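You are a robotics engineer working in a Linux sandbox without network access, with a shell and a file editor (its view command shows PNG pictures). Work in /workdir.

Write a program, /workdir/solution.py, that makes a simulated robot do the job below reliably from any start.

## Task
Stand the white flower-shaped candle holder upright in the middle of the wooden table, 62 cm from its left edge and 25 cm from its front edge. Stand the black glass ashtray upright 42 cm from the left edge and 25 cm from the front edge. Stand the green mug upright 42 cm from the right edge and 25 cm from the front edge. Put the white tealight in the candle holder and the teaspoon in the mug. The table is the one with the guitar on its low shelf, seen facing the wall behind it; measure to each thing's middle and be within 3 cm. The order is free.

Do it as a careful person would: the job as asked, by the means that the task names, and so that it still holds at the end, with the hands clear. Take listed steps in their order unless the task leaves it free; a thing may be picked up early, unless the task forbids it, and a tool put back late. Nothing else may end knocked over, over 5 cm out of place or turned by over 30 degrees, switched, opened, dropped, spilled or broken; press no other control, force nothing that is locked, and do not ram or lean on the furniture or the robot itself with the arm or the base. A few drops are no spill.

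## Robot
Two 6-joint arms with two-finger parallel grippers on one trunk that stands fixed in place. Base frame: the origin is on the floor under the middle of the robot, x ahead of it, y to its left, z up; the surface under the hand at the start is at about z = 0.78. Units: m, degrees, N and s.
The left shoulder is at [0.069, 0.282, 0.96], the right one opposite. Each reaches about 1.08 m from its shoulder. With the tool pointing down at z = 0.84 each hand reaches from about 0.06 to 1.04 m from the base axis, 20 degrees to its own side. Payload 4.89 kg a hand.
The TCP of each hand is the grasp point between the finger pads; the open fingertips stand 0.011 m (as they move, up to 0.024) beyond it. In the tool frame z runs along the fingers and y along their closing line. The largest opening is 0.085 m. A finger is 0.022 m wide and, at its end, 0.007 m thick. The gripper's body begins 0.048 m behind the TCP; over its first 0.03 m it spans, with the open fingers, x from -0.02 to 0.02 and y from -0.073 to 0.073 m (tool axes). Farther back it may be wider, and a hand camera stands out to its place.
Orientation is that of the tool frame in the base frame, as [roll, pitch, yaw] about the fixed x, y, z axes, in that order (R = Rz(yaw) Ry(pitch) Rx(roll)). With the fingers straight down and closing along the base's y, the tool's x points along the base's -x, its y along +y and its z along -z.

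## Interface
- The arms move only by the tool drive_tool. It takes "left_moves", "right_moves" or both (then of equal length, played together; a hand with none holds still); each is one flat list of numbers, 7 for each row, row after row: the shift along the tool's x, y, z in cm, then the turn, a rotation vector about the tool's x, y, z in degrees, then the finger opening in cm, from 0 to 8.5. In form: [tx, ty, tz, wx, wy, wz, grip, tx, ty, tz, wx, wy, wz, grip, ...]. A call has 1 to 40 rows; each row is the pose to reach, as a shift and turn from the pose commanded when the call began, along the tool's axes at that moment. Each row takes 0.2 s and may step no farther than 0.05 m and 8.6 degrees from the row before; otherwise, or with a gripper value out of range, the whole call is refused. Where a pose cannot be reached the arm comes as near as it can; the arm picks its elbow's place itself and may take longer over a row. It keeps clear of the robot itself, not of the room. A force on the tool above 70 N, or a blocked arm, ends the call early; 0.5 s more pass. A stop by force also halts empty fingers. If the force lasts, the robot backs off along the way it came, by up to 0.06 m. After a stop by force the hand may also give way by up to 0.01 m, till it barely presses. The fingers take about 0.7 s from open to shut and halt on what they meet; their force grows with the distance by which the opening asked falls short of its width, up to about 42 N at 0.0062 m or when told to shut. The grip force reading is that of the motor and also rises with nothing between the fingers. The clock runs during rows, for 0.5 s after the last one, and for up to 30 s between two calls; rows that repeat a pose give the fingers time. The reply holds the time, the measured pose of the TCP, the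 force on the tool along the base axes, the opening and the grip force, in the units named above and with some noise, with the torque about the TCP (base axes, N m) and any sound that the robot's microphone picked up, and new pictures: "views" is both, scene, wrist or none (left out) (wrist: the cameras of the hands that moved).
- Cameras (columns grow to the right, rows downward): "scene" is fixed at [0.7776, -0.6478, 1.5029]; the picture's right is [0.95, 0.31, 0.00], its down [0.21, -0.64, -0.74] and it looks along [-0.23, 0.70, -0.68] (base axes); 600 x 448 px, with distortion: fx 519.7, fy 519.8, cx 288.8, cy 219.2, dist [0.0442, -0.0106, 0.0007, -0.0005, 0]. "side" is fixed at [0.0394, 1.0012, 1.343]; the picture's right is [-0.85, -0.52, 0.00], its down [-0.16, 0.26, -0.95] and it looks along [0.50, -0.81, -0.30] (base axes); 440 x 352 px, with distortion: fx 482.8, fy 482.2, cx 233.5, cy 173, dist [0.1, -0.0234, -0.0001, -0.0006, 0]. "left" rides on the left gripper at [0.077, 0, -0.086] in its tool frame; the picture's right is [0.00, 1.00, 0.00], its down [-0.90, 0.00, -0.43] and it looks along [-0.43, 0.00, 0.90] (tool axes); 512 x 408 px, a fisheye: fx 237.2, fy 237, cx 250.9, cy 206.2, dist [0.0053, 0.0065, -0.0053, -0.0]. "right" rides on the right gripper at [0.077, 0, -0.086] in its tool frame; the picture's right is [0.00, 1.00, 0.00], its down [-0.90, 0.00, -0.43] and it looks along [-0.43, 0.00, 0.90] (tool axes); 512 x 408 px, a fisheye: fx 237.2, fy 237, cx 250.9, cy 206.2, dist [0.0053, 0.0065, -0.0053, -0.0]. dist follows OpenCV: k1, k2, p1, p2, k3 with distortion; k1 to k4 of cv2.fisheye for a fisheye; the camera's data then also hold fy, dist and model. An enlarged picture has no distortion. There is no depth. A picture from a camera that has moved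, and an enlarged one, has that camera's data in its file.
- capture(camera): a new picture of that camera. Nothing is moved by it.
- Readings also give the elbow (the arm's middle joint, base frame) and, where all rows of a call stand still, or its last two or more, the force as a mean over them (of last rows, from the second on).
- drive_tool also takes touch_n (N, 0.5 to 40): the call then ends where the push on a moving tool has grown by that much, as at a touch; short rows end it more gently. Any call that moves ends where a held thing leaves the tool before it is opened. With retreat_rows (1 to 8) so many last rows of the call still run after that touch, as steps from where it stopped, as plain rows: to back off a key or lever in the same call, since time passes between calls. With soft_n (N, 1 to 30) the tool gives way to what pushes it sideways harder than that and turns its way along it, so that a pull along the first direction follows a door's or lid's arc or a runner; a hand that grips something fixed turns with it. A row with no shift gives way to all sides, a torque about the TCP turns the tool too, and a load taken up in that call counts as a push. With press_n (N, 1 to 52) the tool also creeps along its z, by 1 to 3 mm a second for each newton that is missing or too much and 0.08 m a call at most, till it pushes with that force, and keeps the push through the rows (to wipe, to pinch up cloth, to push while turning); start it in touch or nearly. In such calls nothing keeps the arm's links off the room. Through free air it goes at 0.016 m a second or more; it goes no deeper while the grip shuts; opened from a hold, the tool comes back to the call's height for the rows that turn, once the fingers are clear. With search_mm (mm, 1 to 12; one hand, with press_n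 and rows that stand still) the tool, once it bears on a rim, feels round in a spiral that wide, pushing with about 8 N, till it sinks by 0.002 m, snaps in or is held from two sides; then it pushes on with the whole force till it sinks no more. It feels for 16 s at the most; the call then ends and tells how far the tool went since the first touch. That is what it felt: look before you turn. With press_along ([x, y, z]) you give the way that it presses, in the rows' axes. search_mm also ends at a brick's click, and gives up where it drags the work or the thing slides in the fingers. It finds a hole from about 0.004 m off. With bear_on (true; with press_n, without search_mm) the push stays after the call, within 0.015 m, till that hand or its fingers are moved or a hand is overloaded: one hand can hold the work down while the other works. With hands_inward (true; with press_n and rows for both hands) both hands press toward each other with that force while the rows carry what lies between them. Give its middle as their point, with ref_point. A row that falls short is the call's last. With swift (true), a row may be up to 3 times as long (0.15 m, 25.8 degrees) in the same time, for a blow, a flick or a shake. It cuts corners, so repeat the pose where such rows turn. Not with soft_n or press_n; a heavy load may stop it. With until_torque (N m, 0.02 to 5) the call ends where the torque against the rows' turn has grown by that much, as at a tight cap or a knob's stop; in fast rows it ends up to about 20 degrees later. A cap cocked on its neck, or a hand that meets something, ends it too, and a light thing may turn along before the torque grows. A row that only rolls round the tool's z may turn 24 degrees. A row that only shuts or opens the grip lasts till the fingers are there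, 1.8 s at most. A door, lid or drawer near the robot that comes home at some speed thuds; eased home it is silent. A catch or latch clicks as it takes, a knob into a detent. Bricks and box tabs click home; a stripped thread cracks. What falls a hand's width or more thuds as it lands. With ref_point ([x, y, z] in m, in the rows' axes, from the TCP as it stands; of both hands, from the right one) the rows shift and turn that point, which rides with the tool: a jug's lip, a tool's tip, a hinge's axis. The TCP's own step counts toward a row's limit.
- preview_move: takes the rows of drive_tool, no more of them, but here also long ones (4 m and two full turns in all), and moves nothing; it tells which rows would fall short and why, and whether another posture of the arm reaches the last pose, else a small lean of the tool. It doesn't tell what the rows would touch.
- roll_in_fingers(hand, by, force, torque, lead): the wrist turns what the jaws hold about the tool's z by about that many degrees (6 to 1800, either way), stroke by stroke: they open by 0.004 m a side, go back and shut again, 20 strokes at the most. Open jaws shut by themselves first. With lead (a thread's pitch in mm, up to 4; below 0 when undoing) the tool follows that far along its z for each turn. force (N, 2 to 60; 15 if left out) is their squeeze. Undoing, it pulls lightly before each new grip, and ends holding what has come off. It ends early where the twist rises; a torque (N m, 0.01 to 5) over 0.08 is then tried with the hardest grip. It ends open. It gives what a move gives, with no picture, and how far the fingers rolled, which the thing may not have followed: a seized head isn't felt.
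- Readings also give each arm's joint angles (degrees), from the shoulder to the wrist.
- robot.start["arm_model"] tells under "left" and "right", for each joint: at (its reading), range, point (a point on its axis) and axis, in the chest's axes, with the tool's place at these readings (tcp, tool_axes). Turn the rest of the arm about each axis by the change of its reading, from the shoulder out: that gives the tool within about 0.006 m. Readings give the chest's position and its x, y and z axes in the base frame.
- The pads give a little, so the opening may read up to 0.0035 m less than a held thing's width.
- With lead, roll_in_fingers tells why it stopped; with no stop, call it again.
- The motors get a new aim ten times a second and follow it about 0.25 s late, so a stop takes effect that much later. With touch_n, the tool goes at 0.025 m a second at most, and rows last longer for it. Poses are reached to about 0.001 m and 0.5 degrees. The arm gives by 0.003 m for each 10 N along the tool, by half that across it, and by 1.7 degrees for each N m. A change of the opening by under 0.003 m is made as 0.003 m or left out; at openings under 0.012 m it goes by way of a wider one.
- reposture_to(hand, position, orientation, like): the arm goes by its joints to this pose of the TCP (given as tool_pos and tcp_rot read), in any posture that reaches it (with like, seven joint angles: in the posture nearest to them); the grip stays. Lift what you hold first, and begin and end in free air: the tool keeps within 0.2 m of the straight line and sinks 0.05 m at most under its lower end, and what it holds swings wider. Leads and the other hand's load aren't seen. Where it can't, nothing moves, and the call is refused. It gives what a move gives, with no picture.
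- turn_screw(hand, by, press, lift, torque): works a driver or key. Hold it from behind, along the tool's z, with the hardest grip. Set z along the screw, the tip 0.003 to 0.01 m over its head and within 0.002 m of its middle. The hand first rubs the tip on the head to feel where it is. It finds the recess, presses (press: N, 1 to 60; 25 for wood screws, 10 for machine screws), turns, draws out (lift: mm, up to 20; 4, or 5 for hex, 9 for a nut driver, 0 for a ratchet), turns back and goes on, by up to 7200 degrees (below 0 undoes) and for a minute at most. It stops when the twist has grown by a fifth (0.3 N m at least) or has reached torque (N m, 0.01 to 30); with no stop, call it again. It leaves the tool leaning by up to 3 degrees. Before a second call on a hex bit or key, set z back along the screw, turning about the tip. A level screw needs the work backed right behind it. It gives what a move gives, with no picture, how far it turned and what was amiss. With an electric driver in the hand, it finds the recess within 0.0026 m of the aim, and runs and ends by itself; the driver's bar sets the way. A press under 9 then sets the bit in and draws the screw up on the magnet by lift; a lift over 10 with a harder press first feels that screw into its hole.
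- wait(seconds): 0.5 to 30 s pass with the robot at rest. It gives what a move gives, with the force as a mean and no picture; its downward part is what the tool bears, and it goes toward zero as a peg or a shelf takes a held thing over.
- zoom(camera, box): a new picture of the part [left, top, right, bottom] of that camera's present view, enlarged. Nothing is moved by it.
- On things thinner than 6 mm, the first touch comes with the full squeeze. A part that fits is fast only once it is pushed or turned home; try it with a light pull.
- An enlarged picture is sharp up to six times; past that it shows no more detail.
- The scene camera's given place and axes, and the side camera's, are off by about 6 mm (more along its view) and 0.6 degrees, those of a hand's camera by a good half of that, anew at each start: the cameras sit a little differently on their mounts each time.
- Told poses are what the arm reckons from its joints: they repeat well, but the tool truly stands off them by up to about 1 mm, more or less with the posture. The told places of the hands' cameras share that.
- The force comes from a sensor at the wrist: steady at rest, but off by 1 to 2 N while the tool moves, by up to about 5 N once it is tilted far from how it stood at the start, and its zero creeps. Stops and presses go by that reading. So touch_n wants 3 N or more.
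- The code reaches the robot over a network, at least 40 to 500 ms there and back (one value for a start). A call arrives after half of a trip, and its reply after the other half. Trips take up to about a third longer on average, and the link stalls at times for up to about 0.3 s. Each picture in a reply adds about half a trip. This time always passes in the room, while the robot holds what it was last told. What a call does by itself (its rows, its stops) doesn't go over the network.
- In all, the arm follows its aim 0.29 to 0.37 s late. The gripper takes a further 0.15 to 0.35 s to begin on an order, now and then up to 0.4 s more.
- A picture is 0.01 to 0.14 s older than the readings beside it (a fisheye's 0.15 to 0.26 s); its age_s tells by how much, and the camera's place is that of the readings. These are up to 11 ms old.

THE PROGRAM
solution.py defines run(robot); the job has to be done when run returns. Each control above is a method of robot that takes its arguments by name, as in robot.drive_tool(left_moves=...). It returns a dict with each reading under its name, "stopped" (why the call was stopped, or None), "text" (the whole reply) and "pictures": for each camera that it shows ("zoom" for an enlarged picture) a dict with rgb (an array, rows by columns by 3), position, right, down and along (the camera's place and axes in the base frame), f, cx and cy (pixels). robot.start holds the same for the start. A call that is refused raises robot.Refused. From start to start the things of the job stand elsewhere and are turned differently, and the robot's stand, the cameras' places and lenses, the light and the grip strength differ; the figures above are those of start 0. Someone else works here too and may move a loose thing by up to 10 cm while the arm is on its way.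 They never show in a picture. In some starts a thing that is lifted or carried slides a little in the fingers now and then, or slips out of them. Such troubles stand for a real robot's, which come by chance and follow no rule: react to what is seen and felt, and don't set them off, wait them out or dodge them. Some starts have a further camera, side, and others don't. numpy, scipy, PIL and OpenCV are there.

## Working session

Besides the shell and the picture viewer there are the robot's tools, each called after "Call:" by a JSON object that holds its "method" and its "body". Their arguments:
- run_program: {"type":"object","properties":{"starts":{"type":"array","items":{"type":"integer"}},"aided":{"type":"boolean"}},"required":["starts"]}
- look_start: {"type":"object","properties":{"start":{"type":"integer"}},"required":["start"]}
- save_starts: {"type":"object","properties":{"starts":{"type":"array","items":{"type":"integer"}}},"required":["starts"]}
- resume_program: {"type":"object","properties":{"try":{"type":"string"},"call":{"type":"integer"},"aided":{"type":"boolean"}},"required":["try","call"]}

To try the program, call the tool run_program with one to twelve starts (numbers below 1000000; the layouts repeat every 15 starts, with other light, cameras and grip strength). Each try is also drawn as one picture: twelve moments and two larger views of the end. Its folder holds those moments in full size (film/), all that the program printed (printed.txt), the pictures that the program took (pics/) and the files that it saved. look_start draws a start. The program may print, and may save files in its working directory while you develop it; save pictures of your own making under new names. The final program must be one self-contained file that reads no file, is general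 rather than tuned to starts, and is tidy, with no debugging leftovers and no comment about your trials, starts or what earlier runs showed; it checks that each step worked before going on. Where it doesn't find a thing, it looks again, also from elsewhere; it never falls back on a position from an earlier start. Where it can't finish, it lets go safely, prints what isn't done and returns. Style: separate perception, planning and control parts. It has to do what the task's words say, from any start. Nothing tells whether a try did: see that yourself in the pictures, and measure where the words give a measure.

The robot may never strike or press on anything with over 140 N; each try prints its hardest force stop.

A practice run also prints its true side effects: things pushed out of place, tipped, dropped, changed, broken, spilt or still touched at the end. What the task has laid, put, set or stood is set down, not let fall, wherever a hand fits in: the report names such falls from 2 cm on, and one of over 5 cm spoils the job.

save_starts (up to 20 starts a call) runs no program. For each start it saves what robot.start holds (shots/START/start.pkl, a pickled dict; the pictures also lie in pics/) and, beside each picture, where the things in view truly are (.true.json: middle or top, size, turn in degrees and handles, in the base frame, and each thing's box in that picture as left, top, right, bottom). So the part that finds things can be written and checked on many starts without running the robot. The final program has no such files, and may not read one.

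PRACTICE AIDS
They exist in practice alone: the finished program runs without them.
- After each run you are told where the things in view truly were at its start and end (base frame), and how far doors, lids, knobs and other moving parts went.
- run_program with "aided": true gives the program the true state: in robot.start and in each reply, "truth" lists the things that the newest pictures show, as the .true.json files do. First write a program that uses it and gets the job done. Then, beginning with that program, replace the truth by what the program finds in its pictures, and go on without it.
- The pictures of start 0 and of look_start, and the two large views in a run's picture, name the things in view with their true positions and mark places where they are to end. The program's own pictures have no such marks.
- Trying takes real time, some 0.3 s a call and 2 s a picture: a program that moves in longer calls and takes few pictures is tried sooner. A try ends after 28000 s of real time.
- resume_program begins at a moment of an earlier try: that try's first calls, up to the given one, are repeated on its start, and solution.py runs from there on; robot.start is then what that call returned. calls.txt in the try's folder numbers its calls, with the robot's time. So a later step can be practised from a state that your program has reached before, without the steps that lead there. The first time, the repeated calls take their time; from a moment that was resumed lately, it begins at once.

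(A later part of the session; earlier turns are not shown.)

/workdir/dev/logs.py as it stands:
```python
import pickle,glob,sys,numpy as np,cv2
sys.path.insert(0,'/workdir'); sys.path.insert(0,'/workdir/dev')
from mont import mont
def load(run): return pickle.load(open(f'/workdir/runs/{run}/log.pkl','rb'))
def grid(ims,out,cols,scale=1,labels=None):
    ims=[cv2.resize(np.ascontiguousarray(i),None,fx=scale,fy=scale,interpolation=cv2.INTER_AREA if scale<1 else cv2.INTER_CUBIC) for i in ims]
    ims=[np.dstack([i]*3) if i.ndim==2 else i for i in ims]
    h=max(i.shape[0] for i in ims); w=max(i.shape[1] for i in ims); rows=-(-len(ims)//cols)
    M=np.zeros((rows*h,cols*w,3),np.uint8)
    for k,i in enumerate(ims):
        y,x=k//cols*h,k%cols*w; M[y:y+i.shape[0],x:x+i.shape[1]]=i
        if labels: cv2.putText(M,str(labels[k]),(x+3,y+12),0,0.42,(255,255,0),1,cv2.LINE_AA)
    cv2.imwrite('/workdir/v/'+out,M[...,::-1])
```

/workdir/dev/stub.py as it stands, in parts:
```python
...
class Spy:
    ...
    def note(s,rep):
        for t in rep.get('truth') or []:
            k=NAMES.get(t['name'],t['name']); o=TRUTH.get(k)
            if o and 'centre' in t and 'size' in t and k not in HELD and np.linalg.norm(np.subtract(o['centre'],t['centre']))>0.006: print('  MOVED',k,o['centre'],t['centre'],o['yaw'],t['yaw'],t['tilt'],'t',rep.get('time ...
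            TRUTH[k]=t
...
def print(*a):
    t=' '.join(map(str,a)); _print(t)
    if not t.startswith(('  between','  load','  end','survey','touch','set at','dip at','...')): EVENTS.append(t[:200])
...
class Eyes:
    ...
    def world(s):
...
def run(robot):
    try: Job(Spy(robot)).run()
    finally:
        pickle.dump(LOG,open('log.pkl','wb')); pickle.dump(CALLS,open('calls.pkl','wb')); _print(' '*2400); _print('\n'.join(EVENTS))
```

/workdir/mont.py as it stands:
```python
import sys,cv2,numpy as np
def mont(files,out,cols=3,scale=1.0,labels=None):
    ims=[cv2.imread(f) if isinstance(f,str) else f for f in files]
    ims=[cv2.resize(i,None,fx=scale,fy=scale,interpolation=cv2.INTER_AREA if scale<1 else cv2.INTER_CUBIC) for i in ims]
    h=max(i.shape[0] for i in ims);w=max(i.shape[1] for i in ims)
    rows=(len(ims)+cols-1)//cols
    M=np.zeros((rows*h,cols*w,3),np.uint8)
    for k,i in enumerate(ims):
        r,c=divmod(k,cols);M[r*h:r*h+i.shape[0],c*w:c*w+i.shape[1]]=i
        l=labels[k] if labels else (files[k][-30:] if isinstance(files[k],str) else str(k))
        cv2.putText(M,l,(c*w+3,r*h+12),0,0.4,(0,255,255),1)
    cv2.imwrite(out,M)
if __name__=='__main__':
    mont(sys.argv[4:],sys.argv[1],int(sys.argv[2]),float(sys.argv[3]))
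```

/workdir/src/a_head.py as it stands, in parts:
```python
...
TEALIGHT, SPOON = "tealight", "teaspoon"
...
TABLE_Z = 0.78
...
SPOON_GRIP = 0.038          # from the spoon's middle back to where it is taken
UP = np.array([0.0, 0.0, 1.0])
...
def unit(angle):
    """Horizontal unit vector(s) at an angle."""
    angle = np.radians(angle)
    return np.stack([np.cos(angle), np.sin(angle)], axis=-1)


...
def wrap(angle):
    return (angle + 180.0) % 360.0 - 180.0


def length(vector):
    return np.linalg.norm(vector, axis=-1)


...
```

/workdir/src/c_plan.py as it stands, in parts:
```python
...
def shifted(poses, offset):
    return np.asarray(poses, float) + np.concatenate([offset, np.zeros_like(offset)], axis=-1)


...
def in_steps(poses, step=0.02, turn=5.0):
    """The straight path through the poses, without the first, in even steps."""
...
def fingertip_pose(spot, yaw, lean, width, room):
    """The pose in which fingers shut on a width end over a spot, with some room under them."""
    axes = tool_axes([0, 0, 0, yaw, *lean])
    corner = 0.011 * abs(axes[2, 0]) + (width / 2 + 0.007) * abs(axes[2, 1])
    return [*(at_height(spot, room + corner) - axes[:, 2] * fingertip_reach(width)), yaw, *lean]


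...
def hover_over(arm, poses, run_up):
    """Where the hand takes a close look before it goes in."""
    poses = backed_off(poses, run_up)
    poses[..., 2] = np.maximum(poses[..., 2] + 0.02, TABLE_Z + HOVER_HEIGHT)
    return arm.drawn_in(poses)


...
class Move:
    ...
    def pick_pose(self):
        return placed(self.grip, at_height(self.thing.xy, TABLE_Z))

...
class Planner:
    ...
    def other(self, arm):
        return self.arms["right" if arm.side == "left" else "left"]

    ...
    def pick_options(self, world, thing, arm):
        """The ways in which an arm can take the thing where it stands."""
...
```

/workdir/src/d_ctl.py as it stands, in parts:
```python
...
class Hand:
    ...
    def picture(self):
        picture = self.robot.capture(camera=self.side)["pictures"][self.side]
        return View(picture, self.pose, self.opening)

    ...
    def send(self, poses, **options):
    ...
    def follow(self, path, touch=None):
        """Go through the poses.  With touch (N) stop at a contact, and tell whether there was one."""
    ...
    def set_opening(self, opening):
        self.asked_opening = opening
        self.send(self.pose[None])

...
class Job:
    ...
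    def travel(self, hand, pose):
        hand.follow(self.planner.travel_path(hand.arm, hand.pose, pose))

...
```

Call:
{"method": "run_program", "body": {"starts": [5,6,7,8,9,10,11,12,13,14], "aided": true}}

```text
start 5: the program ran to its end; ended at 343 s after 209 calls; force stops 0; side effects: none; picture: runs/009_start5/film.png
truly, at the start (base frame, m): tealight holder middle [0.827, 0.162, 0.805], turned 179.0 degrees; guitar table top [0.79, -0.1, 0.78], turned -90.0 degrees; glass ashtray middle [0.917, 0.468, 0.802], turned 10.0 degrees; mug middle [0.674, 0.191, 0.827], turned -90.0 degrees; unlit tealight middle [0.775, 0.37, 0.787], turned 5.0 degrees; teaspoon middle [0.799, -0.024, 0.787], turned 174.0 degrees
truly, at the end (base frame, m): tealight holder middle [0.79, -0.099, 0.805], turned 178.0 degrees; guitar table top [0.79, -0.1, 0.78], turned -90.0 degrees; glass ashtray middle [0.789, 0.103, 0.802], turned 10.0 degrees; mug middle [0.788, -0.312, 0.827], turned -90.0 degrees; unlit tealight middle [0.79, -0.099, 0.837], turned 6.0 degrees; teaspoon middle [0.804, -0.292, 0.848], turned -173.0 degrees
truly, parts that move: capo jaw turns from 0 (shut) to 28 (open) degrees: -0 at the start, -0 to -0 on the way, -0 at the end
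                                                                                                                                                                                                                                                                                                                                                                                                                                                                                                                                                                                                                                                                                                                                                                                                                                                                                                                                                                                                                                                                                                                                                                                                                                                                                                                                                                                                                                                                                                                                                                                                                                                                                                                                                                                                                                                                                                                                                                                                                                                                                                                                                                                                                                                                                                               
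teaspoon: the thing slipped out of the right hand
teaspoon: the fingers shut to 2 mm, which is no hold on the teaspoon
teaspoon: the fingers shut to 2 mm, which is no hold on the teaspoon
teaspoon: the fingers shut to 2 mm, which is no hold on the teaspoon
The table is laid.

start 6: the program crashed; ended at 198 s after 119 calls; force stops 0; side effects: none; picture: runs/009_start6/film.png
truly, at the start (base frame, m): tealight holder middle [0.724, 0.284, 0.805], turned -154.0 degrees; guitar table top [0.84, -0.05, 0.78], turned -90.0 degrees; glass ashtray middle [0.719, 0.49, 0.802], turned 79.0 degrees; mug middle [0.722, -0.251, 0.827], turned -90.0 degrees; unlit tealight middle [0.741, 0.082, 0.787], turned 60.0 degrees; teaspoon middle [0.618, 0.186, 0.787], turned -86.0 degrees
truly, at the end (base frame, m): tealight holder middle [0.841, -0.048, 0.805], turned -155.0 degrees; guitar table top [0.84, -0.05, 0.78], turned -90.0 degrees; glass ashtray middle [0.841, 0.152, 0.802], turned 77.0 degrees; mug middle [0.84, -0.258, 0.827], turned -91.0 degrees; unlit tealight middle [0.842, -0.047, 0.837], turned 60.0 degrees; teaspoon middle [0.618, 0.188, 0.787], turned -86.0 degrees
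truly, parts that move: capo jaw turns from 0 (shut) to 28 (open) degrees: -0 at the start, -0 to -0 on the way, -0 at the end
                                                                                                                                                                                                                                                                                                                                                                                                                                                                                                                                                                                                                                                                                                                                                                                                                                                                                                                                                                                                                                                                                                                                                                                                                                                                                           
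  STOP 192.6 stopped in row 4 (right hand): the held thing left the tool; the commanded pose is now the measured one
teaspoon: the thing slipped out of the right hand
  TEXT 197.8 left hand out of reach, approached as far as the arm can: row 5 (row 5: the arm would meet the other arm; short by 0.017 m and 1.0 degrees)
Traceback (most recent call last):
  File "solution.py", line 1061, in run
    try: Job(Spy(robot)).run()
         ~~~~~~~~~~~~~~~~~~~^^
  File "solution.py", line 861, in run
    self.survey()
    ~~~~~~~~~~~^^
  File "solution.py", line 885, in survey
    self.travel(hand, self.planner.lookout(table, hand.arm))
    ~~~~~~~~~~~^^^^^^^^^^^^^^^^^^^^^^^^^^^^^^^^^^^^^^^^^^^^^
  File "solution.py", line 879, in travel
    hand.follow(self.planner.travel_path(hand.arm, hand.pose, pose))
    ~~~~~~~~~~~^^^^^^^^^^^^^^^^^^^^^^^^^^^^^^^^^^^^^^^^^^^^^^^^^^^^^
  File "solution.py", line 811, in follow
    raise Setback(f"the {self.side} arm fell short of its pose")
<run_path>.Setback: the left arm fell short of its pose

start 7: the program ran to its end; ended at 261 s after 156 calls; force stops 0; side effects: none; picture: runs/009_start7/film.png
truly, at the start (base frame, m): tealight holder middle [0.814, 0.311, 0.805], turned -17.0 degrees; guitar table top [0.74, -0.1, 0.78], turned -90.0 degrees; glass ashtray middle [0.79, 0.465, 0.802], turned 115.0 degrees; mug middle [0.595, -0.23, 0.827], turned -90.0 degrees; unlit tealight middle [0.515, 0.161, 0.787], turned 71.0 degrees; teaspoon middle [0.569, 0.005, 0.787], turned -11.0 degrees
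truly, at the end (base frame, m): tealight holder middle [0.741, -0.099, 0.805], turned -63.0 degrees; guitar table top [0.74, -0.1, 0.78], turned -90.0 degrees; glass ashtray middle [0.739, 0.101, 0.802], turned 114.0 degrees; mug middle [0.739, -0.309, 0.827], turned -90.0 degrees; unlit tealight middle [0.741, -0.099, 0.837], turned 70.0 degrees; teaspoon middle [0.761, -0.289, 0.85], turned -175.0 degrees
truly, parts that move: capo jaw turns from 0 (shut) to 28 (open) degrees: -0 at the start, -0 to -0 on the way, -0 at the end
                                                                                                                                                                                                                                                                                                                                                                                                                                                                                                                                                                                                                                                                                                                                                                                                                                                                                                                                                                                                                                                                                                                                                                                                                                                                                                                                                                                                                                                                                                                                                                                                                                                                                                                                                                                                                                                                                                                                   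                                                                                                                                                                                                                                                                                                                                                                                                                                                                      
  STOP 71.9 stopped in row 29 (right hand): the held thing left the tool; the commanded pose is now the measured one
teaspoon: the thing slipped out of the right hand
The table is laid.

start 8: the program ran to its end; ended at 234 s after 146 calls; force stops 0; side effects: none; picture: runs/009_start8/film.png
truly, at the start (base frame, m): tealight holder middle [0.691, 0.323, 0.805], turned -125.0 degrees; guitar table top [0.84, 0.0, 0.78], turned -90.0 degrees; glass ashtray middle [0.896, 0.378, 0.802], turned -21.0 degrees; mug middle [0.734, -0.188, 0.827], turned -90.0 degrees; unlit tealight middle [0.792, 0.385, 0.787], turned -16.0 degrees; teaspoon middle [0.604, 0.186, 0.787], turned -91.0 degrees
truly, at the end (base frame, m): tealight holder middle [0.84, -0.002, 0.805], turned -140.0 degrees; guitar table top [0.84, 0.0, 0.78], turned -90.0 degrees; glass ashtray middle [0.841, 0.203, 0.802], turned -21.0 degrees; mug middle [0.84, -0.208, 0.827], turned -89.0 degrees; unlit tealight middle [0.84, -0.002, 0.837], turned -3.0 degrees; teaspoon middle [0.856, -0.187, 0.848], turned -164.0 degrees
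truly, parts that move: capo jaw turns from 0 (shut) to 28 (open) degrees: -0 at the start, -0 to -0 on the way, -0 at the end
                                                                                                                                                                                                                                                                                                                                                                                                                                                                                                                                                                                                                                                                                                                                                                                                                                                                                                                                                                                                                                                                                                                                                                                                                                                                                                                                                                                                                                                                                                                                                                                                                                                                                                                                                                                                                                                                                                                                                                                                                                                                                                                                                                                                                                                                                                                                                                 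                                                                                                  
  MOVED ashtray [0.896, 0.378, 0.802] [0.929, 0.336, 0.802] -21.0 -22.0 0 t 145.9
ashtray: it has been moved
The table is laid.

start 9: the program ran to its end; ended at 230 s after 135 calls; force stops 0; side effects: none; picture: runs/009_start9/film.png
truly, at the start (base frame, m): tealight holder middle [0.739, 0.23, 0.805], turned 180.0 degrees; guitar table top [0.79, 0.0, 0.78], turned -90.0 degrees; glass ashtray middle [0.768, 0.452, 0.802], turned 146.0 degrees; mug middle [0.611, -0.047, 0.827], turned -90.0 degrees; unlit tealight middle [0.708, -0.021, 0.787], turned 178.0 degrees; teaspoon middle [0.775, -0.082, 0.787], turned -172.0 degrees
truly, at the end (base frame, m): tealight holder middle [0.79, 0.001, 0.805], turned -165.0 degrees; guitar table top [0.79, 0.0, 0.78], turned -90.0 degrees; glass ashtray middle [0.792, 0.201, 0.802], turned 144.0 degrees; mug middle [0.789, -0.208, 0.827], turned -89.0 degrees; unlit tealight middle [0.79, 0.001, 0.837], turned 178.0 degrees; teaspoon middle [0.805, -0.187, 0.848], turned -171.0 degrees
truly, parts that move: capo jaw turns from 0 (shut) to 28 (open) degrees: -0 at the start, -0 to -0 on the way, -0 at the end
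, 0.001, 0.837], 0), 'teaspo': ([0.805, -0.187, 0.848], 62)}
The table is laid.
                                                                                                                                                                                                                                                                                                                                                                                                                                                                                                                                                                                                                                                                                                                                                                                                                                                                                                                                                                                                                                                                                                                                                                                                                                                                                                                                                                                                                                                                                                                                                                                                                                                                                                                                                                                                                                                                                                                                                                                                                                                                                                                                                                                                                                                                                                                                                                                                                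                                                                                
The table is laid.

start 10: the program ran to its end; ended at 261 s after 135 calls; force stops 0; side effects: none; picture: runs/009_start10/film.png
truly, at the start (base frame, m): tealight holder middle [0.796, 0.226, 0.805], turned -158.0 degrees; guitar table top [0.84, -0.05, 0.78], turned -90.0 degrees; glass ashtray middle [0.666, 0.428, 0.802], turned -82.0 degrees; mug middle [0.676, -0.028, 0.827], turned -90.0 degrees; unlit tealight middle [0.62, 0.255, 0.787], turned -102.0 degrees; teaspoon middle [0.791, -0.139, 0.787], turned 173.0 degrees
truly, at the end (base frame, m): tealight holder middle [0.84, -0.049, 0.805], turned -158.0 degrees; guitar table top [0.84, -0.05, 0.78], turned -90.0 degrees; glass ashtray middle [0.84, 0.152, 0.802], turned -82.0 degrees; mug middle [0.84, -0.259, 0.827], turned -90.0 degrees; unlit tealight middle [0.84, -0.05, 0.837], turned -103.0 degrees; teaspoon middle [0.856, -0.244, 0.848], turned 171.0 degrees
truly, parts that move: capo jaw turns from 0 (shut) to 28 (open) degrees: -0 at the start, -0 to -0 on the way, -0 at the end
, -0.05, 0.837], 0), 'teaspo': ([0.856, -0.244, 0.848], 62)}
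The table is laid.
                                                                                                                                                                                                                                                                                                                                                                                                                                                                                                                                                                                                                                                                                                                                                                                                                                                                                                                                                                                                                                                                                                                                                                                                                                                                                                                                                                                                                                                                                                                                                                                                                                                                                                                                                                                                                                                                                                                                                                                                                                                                                                                                                                                                                                                                                                                                                                                                                                                                             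                   
The table is laid.

start 11: the program ran to its end; ended at 250 s after 154 calls; force stops 0; side effects: none; picture: runs/009_start11/film.png
truly, at the start (base frame, m): tealight holder middle [0.724, 0.085, 0.805], turned -15.0 degrees; guitar table top [0.74, -0.1, 0.78], turned -90.0 degrees; glass ashtray middle [0.683, 0.357, 0.802], turned -124.0 degrees; mug middle [0.54, -0.188, 0.827], turned -90.0 degrees; unlit tealight middle [0.701, -0.199, 0.787], turned -176.0 degrees; teaspoon middle [0.565, -0.028, 0.787], turned -5.0 degrees
truly, at the end (base frame, m): tealight holder middle [0.74, -0.099, 0.805], turned -14.0 degrees; guitar table top [0.74, -0.1, 0.78], turned -90.0 degrees; glass ashtray middle [0.741, 0.101, 0.802], turned -123.0 degrees; mug middle [0.74, -0.309, 0.827], turned -88.0 degrees; unlit tealight middle [0.741, -0.099, 0.837], turned -180.0 degrees; teaspoon middle [0.756, -0.287, 0.848], turned -170.0 degrees
truly, parts that move: capo jaw turns from 0 (shut) to 28 (open) degrees: -0 at the start, -0 to -0 on the way, -0 at the end
                                                                                                                                                                                                                                                                                                                                                                                                                                                                                                                                                                                                                                                                                                                                                                                                                                                                                                                                                                                                                                                                                                                                                                                                                                                                                                             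                                                                                                                                                                                                                                                                                                                                                                                                                                                                                                                                                                                                                                                                                                                                                                                                                                                                                                                                                                                                                                                                                                         
  MOVED tealight [0.701, -0.199, 0.787] [0.629, -0.149, 0.787] -176.0 179.0 0 t 93.5
tealight: the fingers shut to 0 mm, which is no hold on the tealight
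The table is laid.

start 12: the program ran to its end; ended at 252 s after 154 calls; force stops 0; side effects: none; picture: runs/009_start12/film.png
truly, at the start (base frame, m): tealight holder middle [0.917, 0.024, 0.805], turned 103.0 degrees; guitar table top [0.84, -0.05, 0.78], turned -90.0 degrees; glass ashtray middle [0.645, 0.369, 0.802], turned -144.0 degrees; mug middle [0.714, -0.335, 0.827], turned -90.0 degrees; unlit tealight middle [0.618, -0.013, 0.787], turned -140.0 degrees; teaspoon middle [0.753, -0.147, 0.787], turned -91.0 degrees; polishing cloth middle [0.732, -0.552, 0.781], its own corners [[0.612, -0.448, 0.781], [0.625, -0.665, 0.781], [0.845, -0.652, 0.781], [0.832, -0.435, 0.782]], 100% lying open
truly, at the end (base frame, m): tealight holder middle [0.841, -0.052, 0.805], turned 104.0 degrees; guitar table top [0.84, -0.05, 0.78], turned -90.0 degrees; glass ashtray middle [0.84, 0.152, 0.802], turned -144.0 degrees; mug middle [0.84, -0.257, 0.827], turned -89.0 degrees; unlit tealight middle [0.841, -0.052, 0.837], turned -141.0 degrees; teaspoon middle [0.861, -0.234, 0.85], turned -170.0 degrees
truly, parts that move: capo jaw turns from 0 (shut) to 28 (open) degrees: -0 at the start, -0 to -0 on the way, -0 at the end
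laid.
                                                                                                                                                                                                                                                                                                                                                                                                                                                                                                                                                                                                                                                                                                                                                                                                                                                                                                                                                                                                                                                                                                                                                                                                                                                                                                                                                                                                                                                                                                                                                                                                                                                                                                                                                                                                                                                                                                                                                                                                                                                                                                                                                                                                                                                                                                                                                                                                                                                                                          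      
teaspoon: the thing slipped out of the right hand
  TEXT 65.2 heard: thud
The table is laid.

start 13: the program ran to its end; ended at 255 s after 137 calls; force stops 0; side effects: none; picture: runs/009_start13/film.png
truly, at the start (base frame, m): tealight holder middle [0.603, 0.178, 0.805], turned 98.0 degrees; guitar table top [0.79, -0.05, 0.78], turned -90.0 degrees; glass ashtray middle [0.882, 0.312, 0.802], turned 18.0 degrees; mug middle [0.729, -0.171, 0.827], turned -90.0 degrees; unlit tealight middle [0.656, -0.002, 0.787], turned -131.0 degrees; teaspoon middle [0.634, -0.163, 0.787], turned -111.0 degrees
truly, at the end (base frame, m): tealight holder middle [0.789, -0.048, 0.805], turned 96.0 degrees; guitar table top [0.79, -0.05, 0.78], turned -90.0 degrees; glass ashtray middle [0.79, 0.152, 0.802], turned 18.0 degrees; mug middle [0.79, -0.257, 0.827], turned -88.0 degrees; unlit tealight middle [0.789, -0.048, 0.837], turned -131.0 degrees; teaspoon middle [0.798, -0.236, 0.845], turned -170.0 degrees
truly, parts that move: capo jaw turns from 0 (shut) to 28 (open) degrees: -0 at the start, -0 to -0 on the way, -0 at the end
 -0.048, 0.837], 0), 'teaspo': ([0.798, -0.236, 0.845], 57)}
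The table is laid.
                                                                                                                                                                                                                                                                                                                                                                                                                                                                                                                                                                                                                                                                                                                                                                                                                                                                                                                                                                                                                                                                                                                                                                                                                                                                                                                                                                                                                                                                                                                                                                                                                                                                                                                                                                                                                                                                                                                                                                                                                                                                                                                                                                                                                                                                                                                                                                                                                                                                             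                   
The table is laid.

start 14: the program crashed; ended at 150 s after 92 calls; force stops 0; side effects: none; picture: runs/009_start14/film.png
truly, at the start (base frame, m): tealight holder middle [0.645, 0.024, 0.805], turned 89.0 degrees; guitar table top [0.79, -0.1, 0.78], turned -90.0 degrees; glass ashtray middle [0.887, 0.448, 0.802], turned -170.0 degrees; mug middle [0.595, -0.314, 0.827], turned -90.0 degrees; unlit tealight middle [0.79, 0.219, 0.787], turned -20.0 degrees; teaspoon middle [0.82, -0.018, 0.787], turned -171.0 degrees
truly, at the end (base frame, m): tealight holder middle [0.792, -0.101, 0.805], turned 89.0 degrees; guitar table top [0.79, -0.1, 0.78], turned -90.0 degrees; glass ashtray middle [0.887, 0.448, 0.802], turned -170.0 degrees; mug middle [0.79, -0.308, 0.827], turned -90.0 degrees; unlit tealight middle [0.79, 0.219, 0.787], turned -20.0 degrees; teaspoon middle [0.805, -0.287, 0.848], turned -171.0 degrees; capo middle [0.966, -0.2, 0.785], turned -70.0 degrees; capo jaw middle [0.975, -0.218, 0.785], turned to -0.0 degrees (shut 0.0, open 28.0)
truly, parts that move: capo jaw turns from 0 (shut) to 28 (open) degrees: -0 at the start, -0 to -0 on the way, -0 at the end
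                                                                                                                                                                                                                                                                                                                                                                                                                                                                                                                                                                                                                                                                                                                                                                                                                                                                                                                                                                                                                                                                                                                                                                                                                                                                                                                                         
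  MOVED candle holder [0.645, 0.024, 0.805] [0.631, -0.032, 0.805] 89.0 90.0 0 t 100.3
candle holder: it has been moved
  TEXT 149.8 right hand out of reach, approached as far as the arm can: row 4 (row 4: the arm would meet the other arm; short by 0.03 m and 0.0 degrees)
Traceback (most recent call last):
  File "solution.py", line 1061, in run
    try: Job(Spy(robot)).run()
         ~~~~~~~~~~~~~~~~~~~^^
  File "solution.py", line 861, in run
    self.survey()
    ~~~~~~~~~~~^^
  File "solution.py", line 885, in survey
    self.travel(hand, self.planner.lookout(table, hand.arm))
    ~~~~~~~~~~~^^^^^^^^^^^^^^^^^^^^^^^^^^^^^^^^^^^^^^^^^^^^^
  File "solution.py", line 879, in travel
    hand.follow(self.planner.travel_path(hand.arm, hand.pose, pose))
    ~~~~~~~~~~~^^^^^^^^^^^^^^^^^^^^^^^^^^^^^^^^^^^^^^^^^^^^^^^^^^^^^
  File "solution.py", line 811, in follow
    raise Setback(f"the {self.side} arm fell short of its pose")
<run_path>.Setback: the right arm fell short of its pose
```

```bash
cd /workdir && sed -i "s/_print(' '\*2400); //" dev/stub.py && cat > dev/calls.py <<'E'
import pickle,sys,numpy as np
from scipy.spatial.transform import Rotation as R
run,name,side,t0,t1=sys.argv[1],sys.argv[2],sys.argv[3],float(sys.argv[4]),float(sys.argv[5])
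for n,r,T in pickle.load(open(f'/workdir/runs/{run}/calls.pkl','rb')):
    if n!='drive_tool' or not t0<=r['time']<=t1: continue
    p=np.array(r[side+'_tool_pos']); M=R.from_euler('xyz',r[side+'_tcp_rot'],degrees=True).as_matrix(); t=T[name]
    print(r['time'],np.round(p,3).tolist(),'gap',r[side+'_finger_gap'],'gf',r[side+'_finger_force'],'F',r[side+'_wrist_force'],'obj',t['centre'],t['yaw'],t['tilt'],'rel',np.round(M.T@(t['centre']-p)*1000).astype(int).tolist(),(r['stopped'] or '')[:70])
E
python3 dev/calls.py 009_start5 teaspoon right 60 100; echo; python3 dev/calls.py 009_start6 teaspoon right 183 198; echo;  python3 dev/calls.py 009_start7 teaspoon right 60 80; echo; python3 dev/calls.py 009_start12 teaspoon right 52 70
```

```text
61.2 [0.835, -0.027, 0.92] gap 0.0283 gf 0.2 F [-0.2, -0.2, 0.3] obj [0.799, -0.024, 0.787] 174.0 0 rel [36, -1, 133] 
63.0 [0.837, -0.028, 0.855] gap 0.0283 gf 0.0 F [0.6, 0.1, 0.5] obj [0.799, -0.024, 0.787] 174.0 0 rel [38, 0, 68] 
65.7 [0.837, -0.029, 0.81] gap 0.0283 gf 0.2 F [0.3, 0.2, 0.4] obj [0.799, -0.024, 0.787] 174.0 0 rel [38, 1, 23] 
67.6 [0.837, -0.028, 0.803] gap 0.0283 gf 0.1 F [-0.2, 0.3, 1.1] obj [0.799, -0.024, 0.787] 174.0 0 rel [38, 0, 16] stopped in row 6 (right hand): the force on the tool changed by as muc
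68.8 [0.837, -0.028, 0.803] gap 0.0283 gf 0.2 F [0.1, 0.0, 1.2] obj [0.799, -0.024, 0.787] 174.0 0 rel [38, 0, 16] stopped in row 3 (right hand): the force on the tool changed by as muc
69.7 [0.837, -0.027, 0.804] gap 0.0283 gf 0.1 F [-0.1, 0.0, 0.5] obj [0.799, -0.024, 0.787] 174.0 0 rel [38, -1, 17] 
71.4 [0.837, -0.027, 0.805] gap 0.0084 gf 33.8 F [0.4, -0.5, 0.6] obj [0.799, -0.025, 0.787] 175.0 7 rel [38, -1, 18] 
72.9 [0.837, -0.028, 0.829] gap 0.0029 gf 28.5 F [0.0, 0.2, -0.2] obj [0.799, -0.027, 0.813] -176.0 91 rel [38, -3, 16] 
74.2 [0.837, -0.028, 0.829] gap 0.03 gf 0.0 F [-0.1, 0.4, -0.1] obj [0.814, -0.054, 0.787] -157.0 13 rel [20, -29, 42] 
75.9 [0.837, -0.028, 0.89] gap 0.03 gf 0.1 F [-0.1, -0.1, -0.4] obj [0.814, -0.054, 0.787] -157.0 13 rel [20, -28, 103] 
79.1 [0.837, -0.028, 0.89] gap 0.03 gf 0.1 F [0.1, 0.8, -0.8] obj [0.814, -0.054, 0.787] -157.0 13 rel [20, -28, 103] 
82.6 [0.63, -0.371, 1.18] gap 0.0852 gf 0.1 F [-0.1, -0.1, -0.1] obj [0.814, -0.054, 0.787] -157.0 13 rel [-97, 316, 424] 
88.2 [0.631, -0.37, 1.18] gap 0.0852 gf 0.0 F [0.4, 0.6, -0.3] obj [0.814, -0.054, 0.787] -157.0 13 rel [-97, 316, 423] 
91.5 [0.847, -0.039, 0.918] gap 0.0283 gf 0.1 F [0.0, 0.4, 0.1] obj [0.814, -0.054, 0.787] -157.0 13 rel [36, -1, 132] 
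93.3 [0.85, -0.039, 0.855] gap 0.0283 gf 0.0 F [0.0, 0.4, 0.6] obj [0.814, -0.054, 0.787] -157.0 13 rel [39, 0, 68] 
96.0 [0.849, -0.04, 0.811] gap 0.0283 gf 0.0 F [-0.2, -0.1, 0.3] obj [0.814, -0.054, 0.787] -157.0 13 rel [38, 0, 24] 
98.0 [0.849, -0.039, 0.803] gap 0.0283 gf 0.5 F [-0.4, -0.1, 1.1] obj [0.814, -0.054, 0.787] -157.0 13 rel [38, 0, 16] stopped in row 7 (right hand): the force on the tool changed by as muc
99.3 [0.848, -0.039, 0.803] gap 0.0283 gf 0.1 F [-0.4, 0.1, 0.9] obj [0.814, -0.054, 0.787] -157.0 13 rel [37, 0, 16] stopped in row 3 (right hand): the force on the tool changed by as muc

184.8 [0.615, 0.224, 0.812] gap 0.0276 gf 0.1 F [-0.1, 0.4, 0.2] obj [0.618, 0.186, 0.787] -86.0 0 rel [38, 0, 25] 
186.7 [0.615, 0.225, 0.804] gap 0.0276 gf 0.0 F [0.2, 0.1, 0.2] obj [0.618, 0.186, 0.787] -86.0 0 rel [39, 0, 17] stopped in row 6 (right hand): the force on the tool changed by as muc
188.1 [0.616, 0.225, 0.804] gap 0.0276 gf 0.7 F [-0.1, 0.1, 0.5] obj [0.618, 0.186, 0.787] -86.0 0 rel [39, 0, 17] stopped in row 3 (right hand): the force on the tool changed by as muc
189.1 [0.616, 0.223, 0.804] gap 0.0276 gf 0.2 F [0.1, 0.1, -0.1] obj [0.618, 0.186, 0.787] -86.0 0 rel [37, 0, 17] 
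191.0 [0.615, 0.224, 0.804] gap 0.0087 gf 27.4 F [0.3, -0.1, -0.5] obj [0.617, 0.187, 0.787] -87.0 3 rel [37, 1, 18] 
192.6 [0.616, 0.224, 0.83] gap 0.0 gf 22.1 F [0.2, -0.6, 0.0] obj [0.618, 0.188, 0.787] -86.0 5 rel [36, 1, 43] stopped in row 4 (right hand): the held thing left the tool; the comma
194.0 [0.616, 0.224, 0.83] gap 0.03 gf 0.0 F [0.3, -0.2, -0.1] obj [0.618, 0.188, 0.787] -86.0 5 rel [36, 1, 43] 
195.8 [0.616, 0.224, 0.89] gap 0.03 gf 0.0 F [0.3, -0.4, -0.3] obj [0.618, 0.188, 0.787] -86.0 5 rel [36, 0, 103] 
197.8 [0.616, 0.224, 0.89] gap 0.03 gf 0.0 F [0.2, 0.1, -0.5] obj [0.618, 0.188, 0.787] -86.0 5 rel [36, 0, 103] 

60.0 [0.532, 0.013, 0.804] gap 0.0281 gf 0.2 F [-0.2, 0.2, 0.9] obj [0.569, 0.005, 0.787] -11.0 0 rel [38, 1, 17] stopped in row 6 (right hand): the force on the tool changed by as muc
61.1 [0.532, 0.013, 0.804] gap 0.0281 gf 0.3 F [-0.2, 0.1, 1.0] obj [0.569, 0.005, 0.787] -11.0 0 rel [38, 1, 17] stopped in row 3 (right hand): the force on the tool changed by as muc
62.1 [0.531, 0.012, 0.805] gap 0.0281 gf 0.2 F [-0.3, 0.6, 0.3] obj [0.569, 0.005, 0.787] -11.0 0 rel [38, -1, 18] 
63.9 [0.531, 0.012, 0.805] gap 0.0086 gf 38.7 F [-0.5, 0.6, 0.4] obj [0.569, 0.003, 0.787] -12.0 2 rel [39, 1, 18] 
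65.5 [0.532, 0.013, 0.83] gap 0.0083 gf 39.2 F [0.0, 0.6, -0.7] obj [0.569, 0.005, 0.811] -10.0 4 rel [38, 0, 19] 
71.9 [0.679, -0.078, 0.865] gap 0.0 gf 31.5 F [0.1, 0.5, -0.2] obj [0.638, -0.1, 0.788] -85.0 176 rel [34, 31, 77] stopped in row 29 (right hand): the held thing left the tool; the comm
73.2 [0.679, -0.078, 0.865] gap 0.0299 gf 0.0 F [0.1, 0.5, -0.4] obj [0.638, -0.1, 0.788] -85.0 176 rel [34, 31, 77] 
75.0 [0.679, -0.078, 0.926] gap 0.0299 gf 0.1 F [-0.1, -0.3, 0.3] obj [0.638, -0.1, 0.788] -85.0 176 rel [34, 31, 137] 
77.3 [0.679, -0.078, 0.925] gap 0.0299 gf 0.1 F [-0.1, -0.6, 0.4] obj [0.638, -0.1, 0.788] -85.0 176 rel [34, 31, 137] 

52.2 [0.755, -0.109, 0.855] gap 0.0279 gf 0.2 F [1.2, 0.8, 0.5] obj [0.753, -0.147, 0.787] -91.0 0 rel [39, 1, 68] 
55.0 [0.753, -0.109, 0.811] gap 0.0279 gf 0.0 F [0.7, 0.0, 0.5] obj [0.753, -0.147, 0.787] -91.0 0 rel [38, -1, 24] 
56.9 [0.753, -0.109, 0.803] gap 0.0279 gf 0.1 F [0.2, 0.6, 1.4] obj [0.753, -0.147, 0.787] -91.0 0 rel [38, -1, 16] stopped in row 6 (right hand): the force on the tool changed by as muc
58.1 [0.753, -0.109, 0.803] gap 0.0279 gf 0.1 F [0.0, 0.5, 2.4] obj [0.753, -0.147, 0.787] -91.0 0 rel [38, -1, 16] stopped in row 3 (right hand): the force on the tool changed by as muc
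59.0 [0.754, -0.108, 0.804] gap 0.0279 gf 0.1 F [0.9, 0.1, 0.0] obj [0.753, -0.147, 0.787] -91.0 0 rel [39, 0, 17] 
60.6 [0.754, -0.108, 0.806] gap 0.0075 gf 28.2 F [0.9, 0.7, 3.3] obj [0.756, -0.147, 0.787] -87.0 21 rel [39, -3, 19] 
63.9 [0.754, -0.11, 0.905] gap 0.0029 gf 23.2 F [0.6, -0.5, -1.1] obj [0.756, -0.148, 0.887] -81.0 92 rel [38, -3, 18] 
65.2 [0.754, -0.11, 0.904] gap 0.03 gf 0.1 F [0.6, -0.5, -0.8] obj [0.774, -0.111, 0.788] -65.0 176 rel [1, -20, 116] 
66.9 [0.754, -0.11, 0.964] gap 0.03 gf 0.1 F [0.8, -0.8, -1.0] obj [0.774, -0.111, 0.788] -65.0 176 rel [1, -21, 176] 
69.2 [0.753, -0.11, 0.965] gap 0.03 gf 0.0 F [0.8, 0.5, 0.0] obj [0.774, -0.111, 0.788] -65.0 176 rel [1, -21, 177] 
```

```bash
cd /workdir && for s in 5 6 7 8 9 10 11 12 13 14; do echo == $s; grep -E "^  (load|end)|set at|dip at" runs/009_start$s/printed.txt | awk '{ $1=$1; print }' | sed -E 's/ (left|right) t=[0-9.]+ in hand//; s/ F \[.*//; s/\[\[.*\]\]|\[\] //; s/relyaw/ry/; s/(at -?[0-9]\.[0-9]{4})[0-9e-]*.*/\1/' | awk '/^load/{if(!(($2) in s)){s[$2]=1; printf "\n%s", $0; next}} /^end/{sub(/^end (candle holder|[a-z]+)/,""); printf " => %s",$0} /at /{printf " | %s",$0}'; echo; done | grep -v '^$'
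```

```text
== 5
load mug [-17, 27, 41]  tilt 2 ry -31 gap 0.006 =>  [-16, 26, 41]  tilt 2 ry -31 gap 0.006 | set at 0.0017
load teaspoon [39, 0, 18]  tilt 5 ry 180 gap 0.0089 =>  [39, -1, 18]  tilt 6 ry -179 gap 0.0089 | dip at -0.0008
load candle holder [2, 0, 8] tilt 1 ry 103 gap 0.0749 =>  [2, 1, 8] tilt 0 ry 103 gap 0.0749 | set at -0.0006
load tealight [0, 0, 17] tilt 1 ry -54 gap 0.0372 =>  [0, 0, 17] tilt 1 ry -54 gap 0.0372 | set at -0.0001
load ashtray [1, -43, 20] tilt 0 ry 10 gap 0.0137 =>  [1, -42, 20] tilt 0 ry 10 gap 0.0137 | set at -0.0006
== 6
load candle holder [0, 1, 6] tilt 1 ry -79 gap 0.0768 =>  [1, 1, 6] tilt 0 ry -80 gap 0.0768 | set at 0.0008
load ashtray [-1, 43, 20] tilt 1 ry 77 gap 0.0123 =>  [-1, 44, 21] tilt 0 ry 77 gap 0.0123 | set at 0.0001
load mug [-1, -54, 41]  tilt 2 ry -90 gap 0.0065 =>  [0, -54, 48]  tilt 2 ry -92 gap 0.0065 | set at 0.0084
load tealight [-1, -1, 17] tilt 1 ry -15 gap 0.038 =>  [-1, 0, 17] tilt 1 ry -15 gap 0.038 | set at 9.9999
== 7
load mug [0, -55, 40]  tilt 2 ry -90 gap 0.0065 =>  [1, -54, 40]  tilt 2 ry -90 gap 0.0065 | set at 0.0010
load teaspoon [38, 0, 19]  tilt 4 ry -179 gap 0.0083 =>  [38, 0, 17]  tilt 176 ry 180 gap 0.0083 | dip at 0.0014
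load candle holder [2, 1, 6] tilt 1 ry 94 gap 0.0734 =>  [1, 1, 7] tilt 0 ry 95 gap 0.0734 | set at 0.0001
load tealight [0, 0, 18] tilt 1 ry 41 gap 0.0382 =>  [0, 0, 17] tilt 1 ry 41 gap 0.0382 | set at 9.9999
load ashtray [1, -43, 21] tilt 0 ry 114 gap 0.013 =>  [1, -44, 21] tilt 0 ry 114 gap 0.013 | set at 0.0006
== 8
load mug [4, -54, 40]  tilt 2 ry -104 gap 0.0057 =>  [4, -53, 40]  tilt 1 ry -104 gap 0.0057 | set at 0.0010
load teaspoon [38, -1, 18]  tilt 6 ry -179 gap 0.0084 =>  [38, -2, 18]  tilt 6 ry -179 gap 0.0084 | dip at -0.0019
load candle holder [2, -1, 7] tilt 1 ry 122 gap 0.0735 =>  [7, -1, 8] tilt 3 ry 122 gap 0.0681 | set at -0.0030
load tealight [0, 0, 17] tilt 0 ry -61 gap 0.0381 =>  [0, 0, 17] tilt 1 ry -61 gap 0.0381 | set at -0.0005
load ashtray [-1, -42, 21] tilt 0 ry -36 gap 0.0105 =>  [-1, -43, 21] tilt 0 ry -36 gap 0.0105 | set at 0.0002
== 9
load mug [5, -53, 41]  tilt 2 ry -104 gap 0.0056 =>  [5, -53, 42]  tilt 2 ry -104 gap 0.0056 | set at 0.0017
load teaspoon [38, 0, 17]  tilt 5 ry 180 gap 0.0089 =>  [38, 0, 18]  tilt 5 ry -180 gap 0.0089 | dip at -0.0010
load candle holder [1, 0, 7] tilt 0 ry 128 gap 0.074 =>  [2, 0, 7] tilt 0 ry 127 gap 0.074 | set at 0.0001
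load ashtray [-1, 43, 25] tilt 1 ry 144 gap 0.0103 =>  [-2, 42, 25] tilt 1 ry 144 gap 0.0103 | set at 0.0042
load tealight [1, 0, 17] tilt 1 ry 163 gap 0.0379 =>  [0, 0, 16] tilt 1 ry 163 gap 0.0379 | set at -0.0006
== 10
load mug [5, -54, 41]  tilt 2 ry -104 gap 0.0058 =>  [5, -55, 41]  tilt 2 ry -104 gap 0.0058 | set at 0.0013
load teaspoon [38, -1, 20]  tilt 10 ry 179 gap 0.0079 =>  [38, -2, 21]  tilt 11 ry 179 gap 0.0079 | dip at -0.0008
load candle holder [1, 0, 7] tilt 1 ry 128 gap 0.0734 =>  [2, 0, 7] tilt 1 ry 127 gap 0.0734 | set at 0.0002
load ashtray [0, 43, 20] tilt 0 ry -82 gap 0.0137 =>  [1, 43, 21] tilt 0 ry -81 gap 0.0137 | set at 0.0001
load tealight [0, -1, 17] tilt 1 ry -177 gap 0.0371 =>  [0, 0, 17] tilt 1 ry -177 gap 0.0371 | set at -1.1102
== 11
load candle holder [1, -1, 7] tilt 1 ry -74 gap 0.0768 =>  [1, -1, 7] tilt 1 ry -74 gap 0.0768 | set at 0.0001
load ashtray [-1, -44, 21] tilt 1 ry -123 gap 0.0145 =>  [-1, -44, 20] tilt 0 ry -123 gap 0.0145 | set at -0.0002
load mug [4, -53, 41]  tilt 2 ry -103 gap 0.0055 =>  [4, -54, 41]  tilt 2 ry -103 gap 0.0055 | set at 0.0012
load tealight [1, 0, 17] tilt 1 ry -60 gap 0.038 =>  [1, 0, 17] tilt 0 ry -60 gap 0.038 | set at -0.0002
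load teaspoon [39, 1, 18]  tilt 2 ry 179 gap 0.0084 =>  [37, 0, 18]  tilt 2 ry -180 gap 0.0084 | dip at -0.0016
== 12
load mug [0, -54, 41]  tilt 2 ry -89 gap 0.0064 =>  [0, -54, 41]  tilt 2 ry -89 gap 0.0064 | set at 0.0018
load teaspoon [37, 0, 17]  tilt 176 ry 180 gap 0.0085 =>  [37, 0, 17]  tilt 176 ry 180 gap 0.0085 | dip at 0.0011
load candle holder [2, -1, 7] tilt 0 ry 14 gap 0.0732 =>  [2, -1, 7] tilt 1 ry 14 gap 0.0732 | set at -0.0013
load ashtray [0, -42, 21] tilt 1 ry -144 gap 0.0104 =>  [0, -42, 21] tilt 1 ry -144 gap 0.0104 | set at 9.9999
load tealight [0, 0, 17] tilt 2 ry 130 gap 0.0372 =>  [0, 0, 17] tilt 1 ry 130 gap 0.0372 | set at -0.0002
== 13
load candle holder [2, 1, 7] tilt 1 ry 29 gap 0.0759 =>  [1, 1, 6] tilt 1 ry 29 gap 0.0759 | set at 0.0007
load ashtray [0, -44, 21] tilt 1 ry 17 gap 0.0143 =>  [1, -43, 21] tilt 0 ry 17 gap 0.0143 | set at 0.0002
load mug [8, -51, 41]  tilt 2 ry -117 gap 0.0064 =>  [8, -50, 41]  tilt 1 ry -117 gap 0.0064 | set at 0.0020
load tealight [1, 0, 17] tilt 1 ry 124 gap 0.0375 =>  [1, 0, 17] tilt 1 ry 124 gap 0.0375 | set at -0.0001
load teaspoon [38, 1, 17]  tilt 2 ry 179 gap 0.0087 =>  [38, 1, 18]  tilt 2 ry 179 gap 0.0087 | dip at -0.0068
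== 14
load mug [0, -54, 40]  tilt 2 ry -90 gap 0.0064 =>  [0, -53, 43]  tilt 2 ry -90 gap 0.0064 | set at 0.0026
load teaspoon [39, 1, 17]  tilt 1 ry 180 gap 0.0088 =>  [38, 0, 18]  tilt 1 ry 179 gap 0.0088 | dip at -0.0006
load candle holder [2, 0, 6] tilt 0 ry -23 gap 0.0741 =>  [5, -1, 8] tilt 3 ry -23 gap 0.0696 | set at -0.0021
```

```bash
cd /workdir && python3 - <<'E'
import sys; sys.path.insert(0,'dev')
from logs import *
ims=[];lab=[]
for r,tags in [('008_start2',['survey_zoom:teaspoon','hover:teaspoon','load:teaspoon']),('009_start5',['runup:teaspoon','between:teaspoon','load:teaspoon']),('009_start12',['between:teaspoon','carry:mug','survey_zoom:teaspoon'])]:
    L=load(r)
    for t in tags:
        c=[l for l in L if l['tag']==t]; l=c[-1] if r=='009_start12' else c[0]; ims.append(l['picture']['rgb'][:408]); lab.append(r+t)
grid(ims,'a.png',3,1,lab)
E
```

```text
(no output)
```

View /workdir/v/a.png

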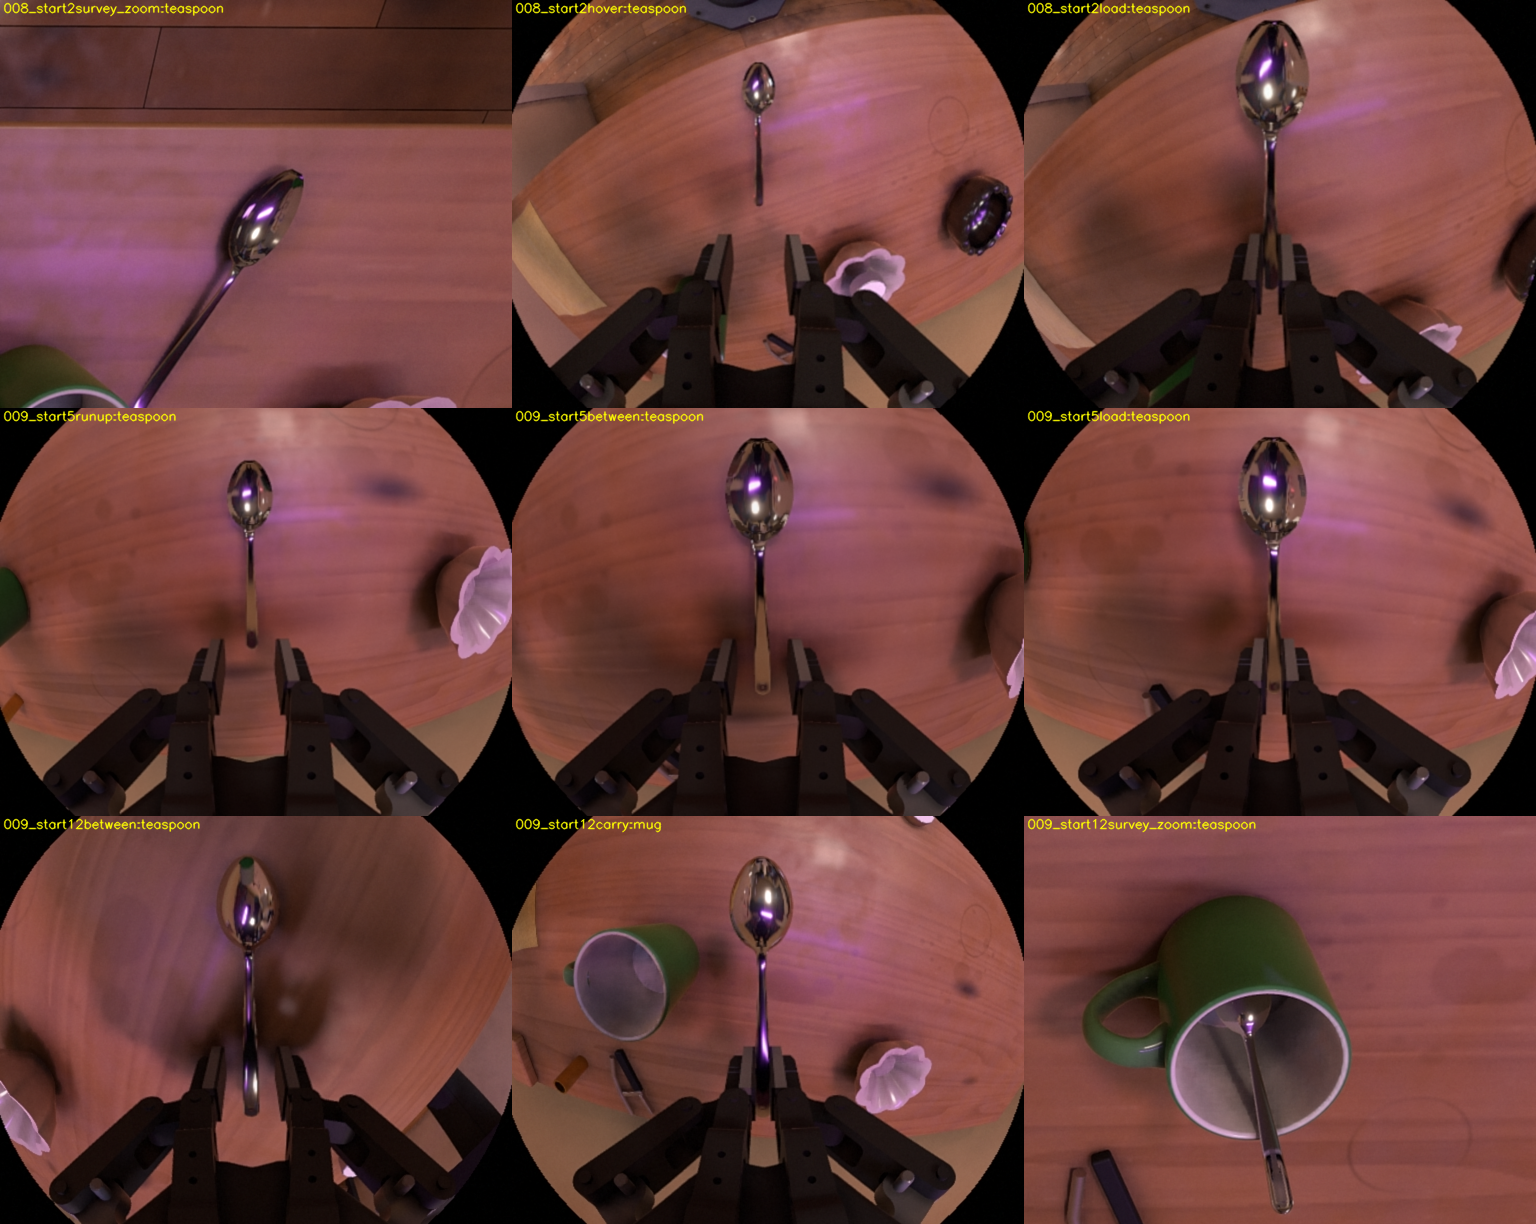

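```bash
cd /workdir && cat > dev/e6.py <<'E'

def run(robot):
    spy=Spy(robot); job=Job(spy); rng=np.random.default_rng(int(abs(robot.start['left_tool_pos'][0])*1e4))
    job.world=job.eyes.world(); out=[]
    sp=job.world.things[SPOON]
    picks=[p for a in job.planner.arms.values() for p in job.planner.pick_options(job.world,sp,a) if length(p.grip[4:])<1]
    pick=min(picks,key=lambda m:m.cost); hand=job.hands[pick.arm.side]; idle=job.hands[job.planner.other(pick.arm).side]
    job.travel(idle,idle.arm.rest); hand.asked_opening=0.028
    job.travel(hand,hover_over(hand.arm,pick.pick_pose,0.05)); hand.picture()
    home=pick.pick_pose.copy()
    try:
      for k in range(60):
        T=TRUTH[SPOON]; xy=np.array(T['centre'][:2]); hd=T['yaw']; tilt0=T['tilt']
        d=rng.choice([0.015,0.026,0.038,0.048,0.057]); mode=rng.choice(['shut','slow','slow5']); room=rng.choice([0.0005,0.002])
        lat=rng.uniform(-0.003,0.003); dy=rng.uniform(-4,4)
        pose=np.array(fingertip_pose(xy-d*unit(hd)+lat*unit(hd+90),hd+180+dy,np.zeros(2),0.008,room)); pose[2]+=TABLE_Z
        pose[3]=hand.pose[3]+wrap(pose[3]-hand.pose[3])
        hand.follow(np.vstack([in_steps([hand.pose,shifted(pose,UP*0.02)]),in_steps([shifted(pose,UP*0.02),pose],0.007)]))
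        if mode=='shut': hand.set_opening(0.0)
        else:
            ops=[2.5,2.2,1.9,1.6,1.3,1.0,0.7]+([0.35,0.0] if mode=='slow' else [0.35])
            hand.asked_opening=ops[-1]/100
            hand.reading=spy.drive_tool(**{hand.side+'_moves':[v for o in ops for v in (0,0,0,0,0,0,o)]})
        g1,t1,f1=hand.opening,TRUTH[SPOON]['tilt'],hand.reading[hand.side+'_wrist_force'][2]
        hand.send(in_steps([hand.pose,shifted(pose,UP*0.012),shifted(pose,np.array([0.01,0.01,0.012]))],0.006))
        g2,t2,z2=hand.opening,TRUTH[SPOON]['tilt'],TRUTH[SPOON]['centre'][2]
        back=home.copy(); back[:2]=home[:2]+(SPOON_GRIP-d)*unit(home[3]+180); back[2]=pose[2]+0.001
        if g2>0.001: hand.send(in_steps([hand.pose,shifted(back,UP*0.01),back],0.006))
        hand.set_opening(0.028); hand.send(in_steps([hand.pose,shifted(hand.pose,UP*0.025)],0.012))
        out.append((d,str(mode),room,lat,dy,tilt0,g1,t1,f1,g2,t2,z2))
    finally:
        pickle.dump(out,open('out.pkl','wb'))
E
cat src/a_head.py src/c_plan.py src/d_ctl.py dev/stub.py dev/e6.py | sed "s/print('  MOVED'/(lambda *a:0)('  MOVED'/" > solution.py
```

```text
(no output)
```

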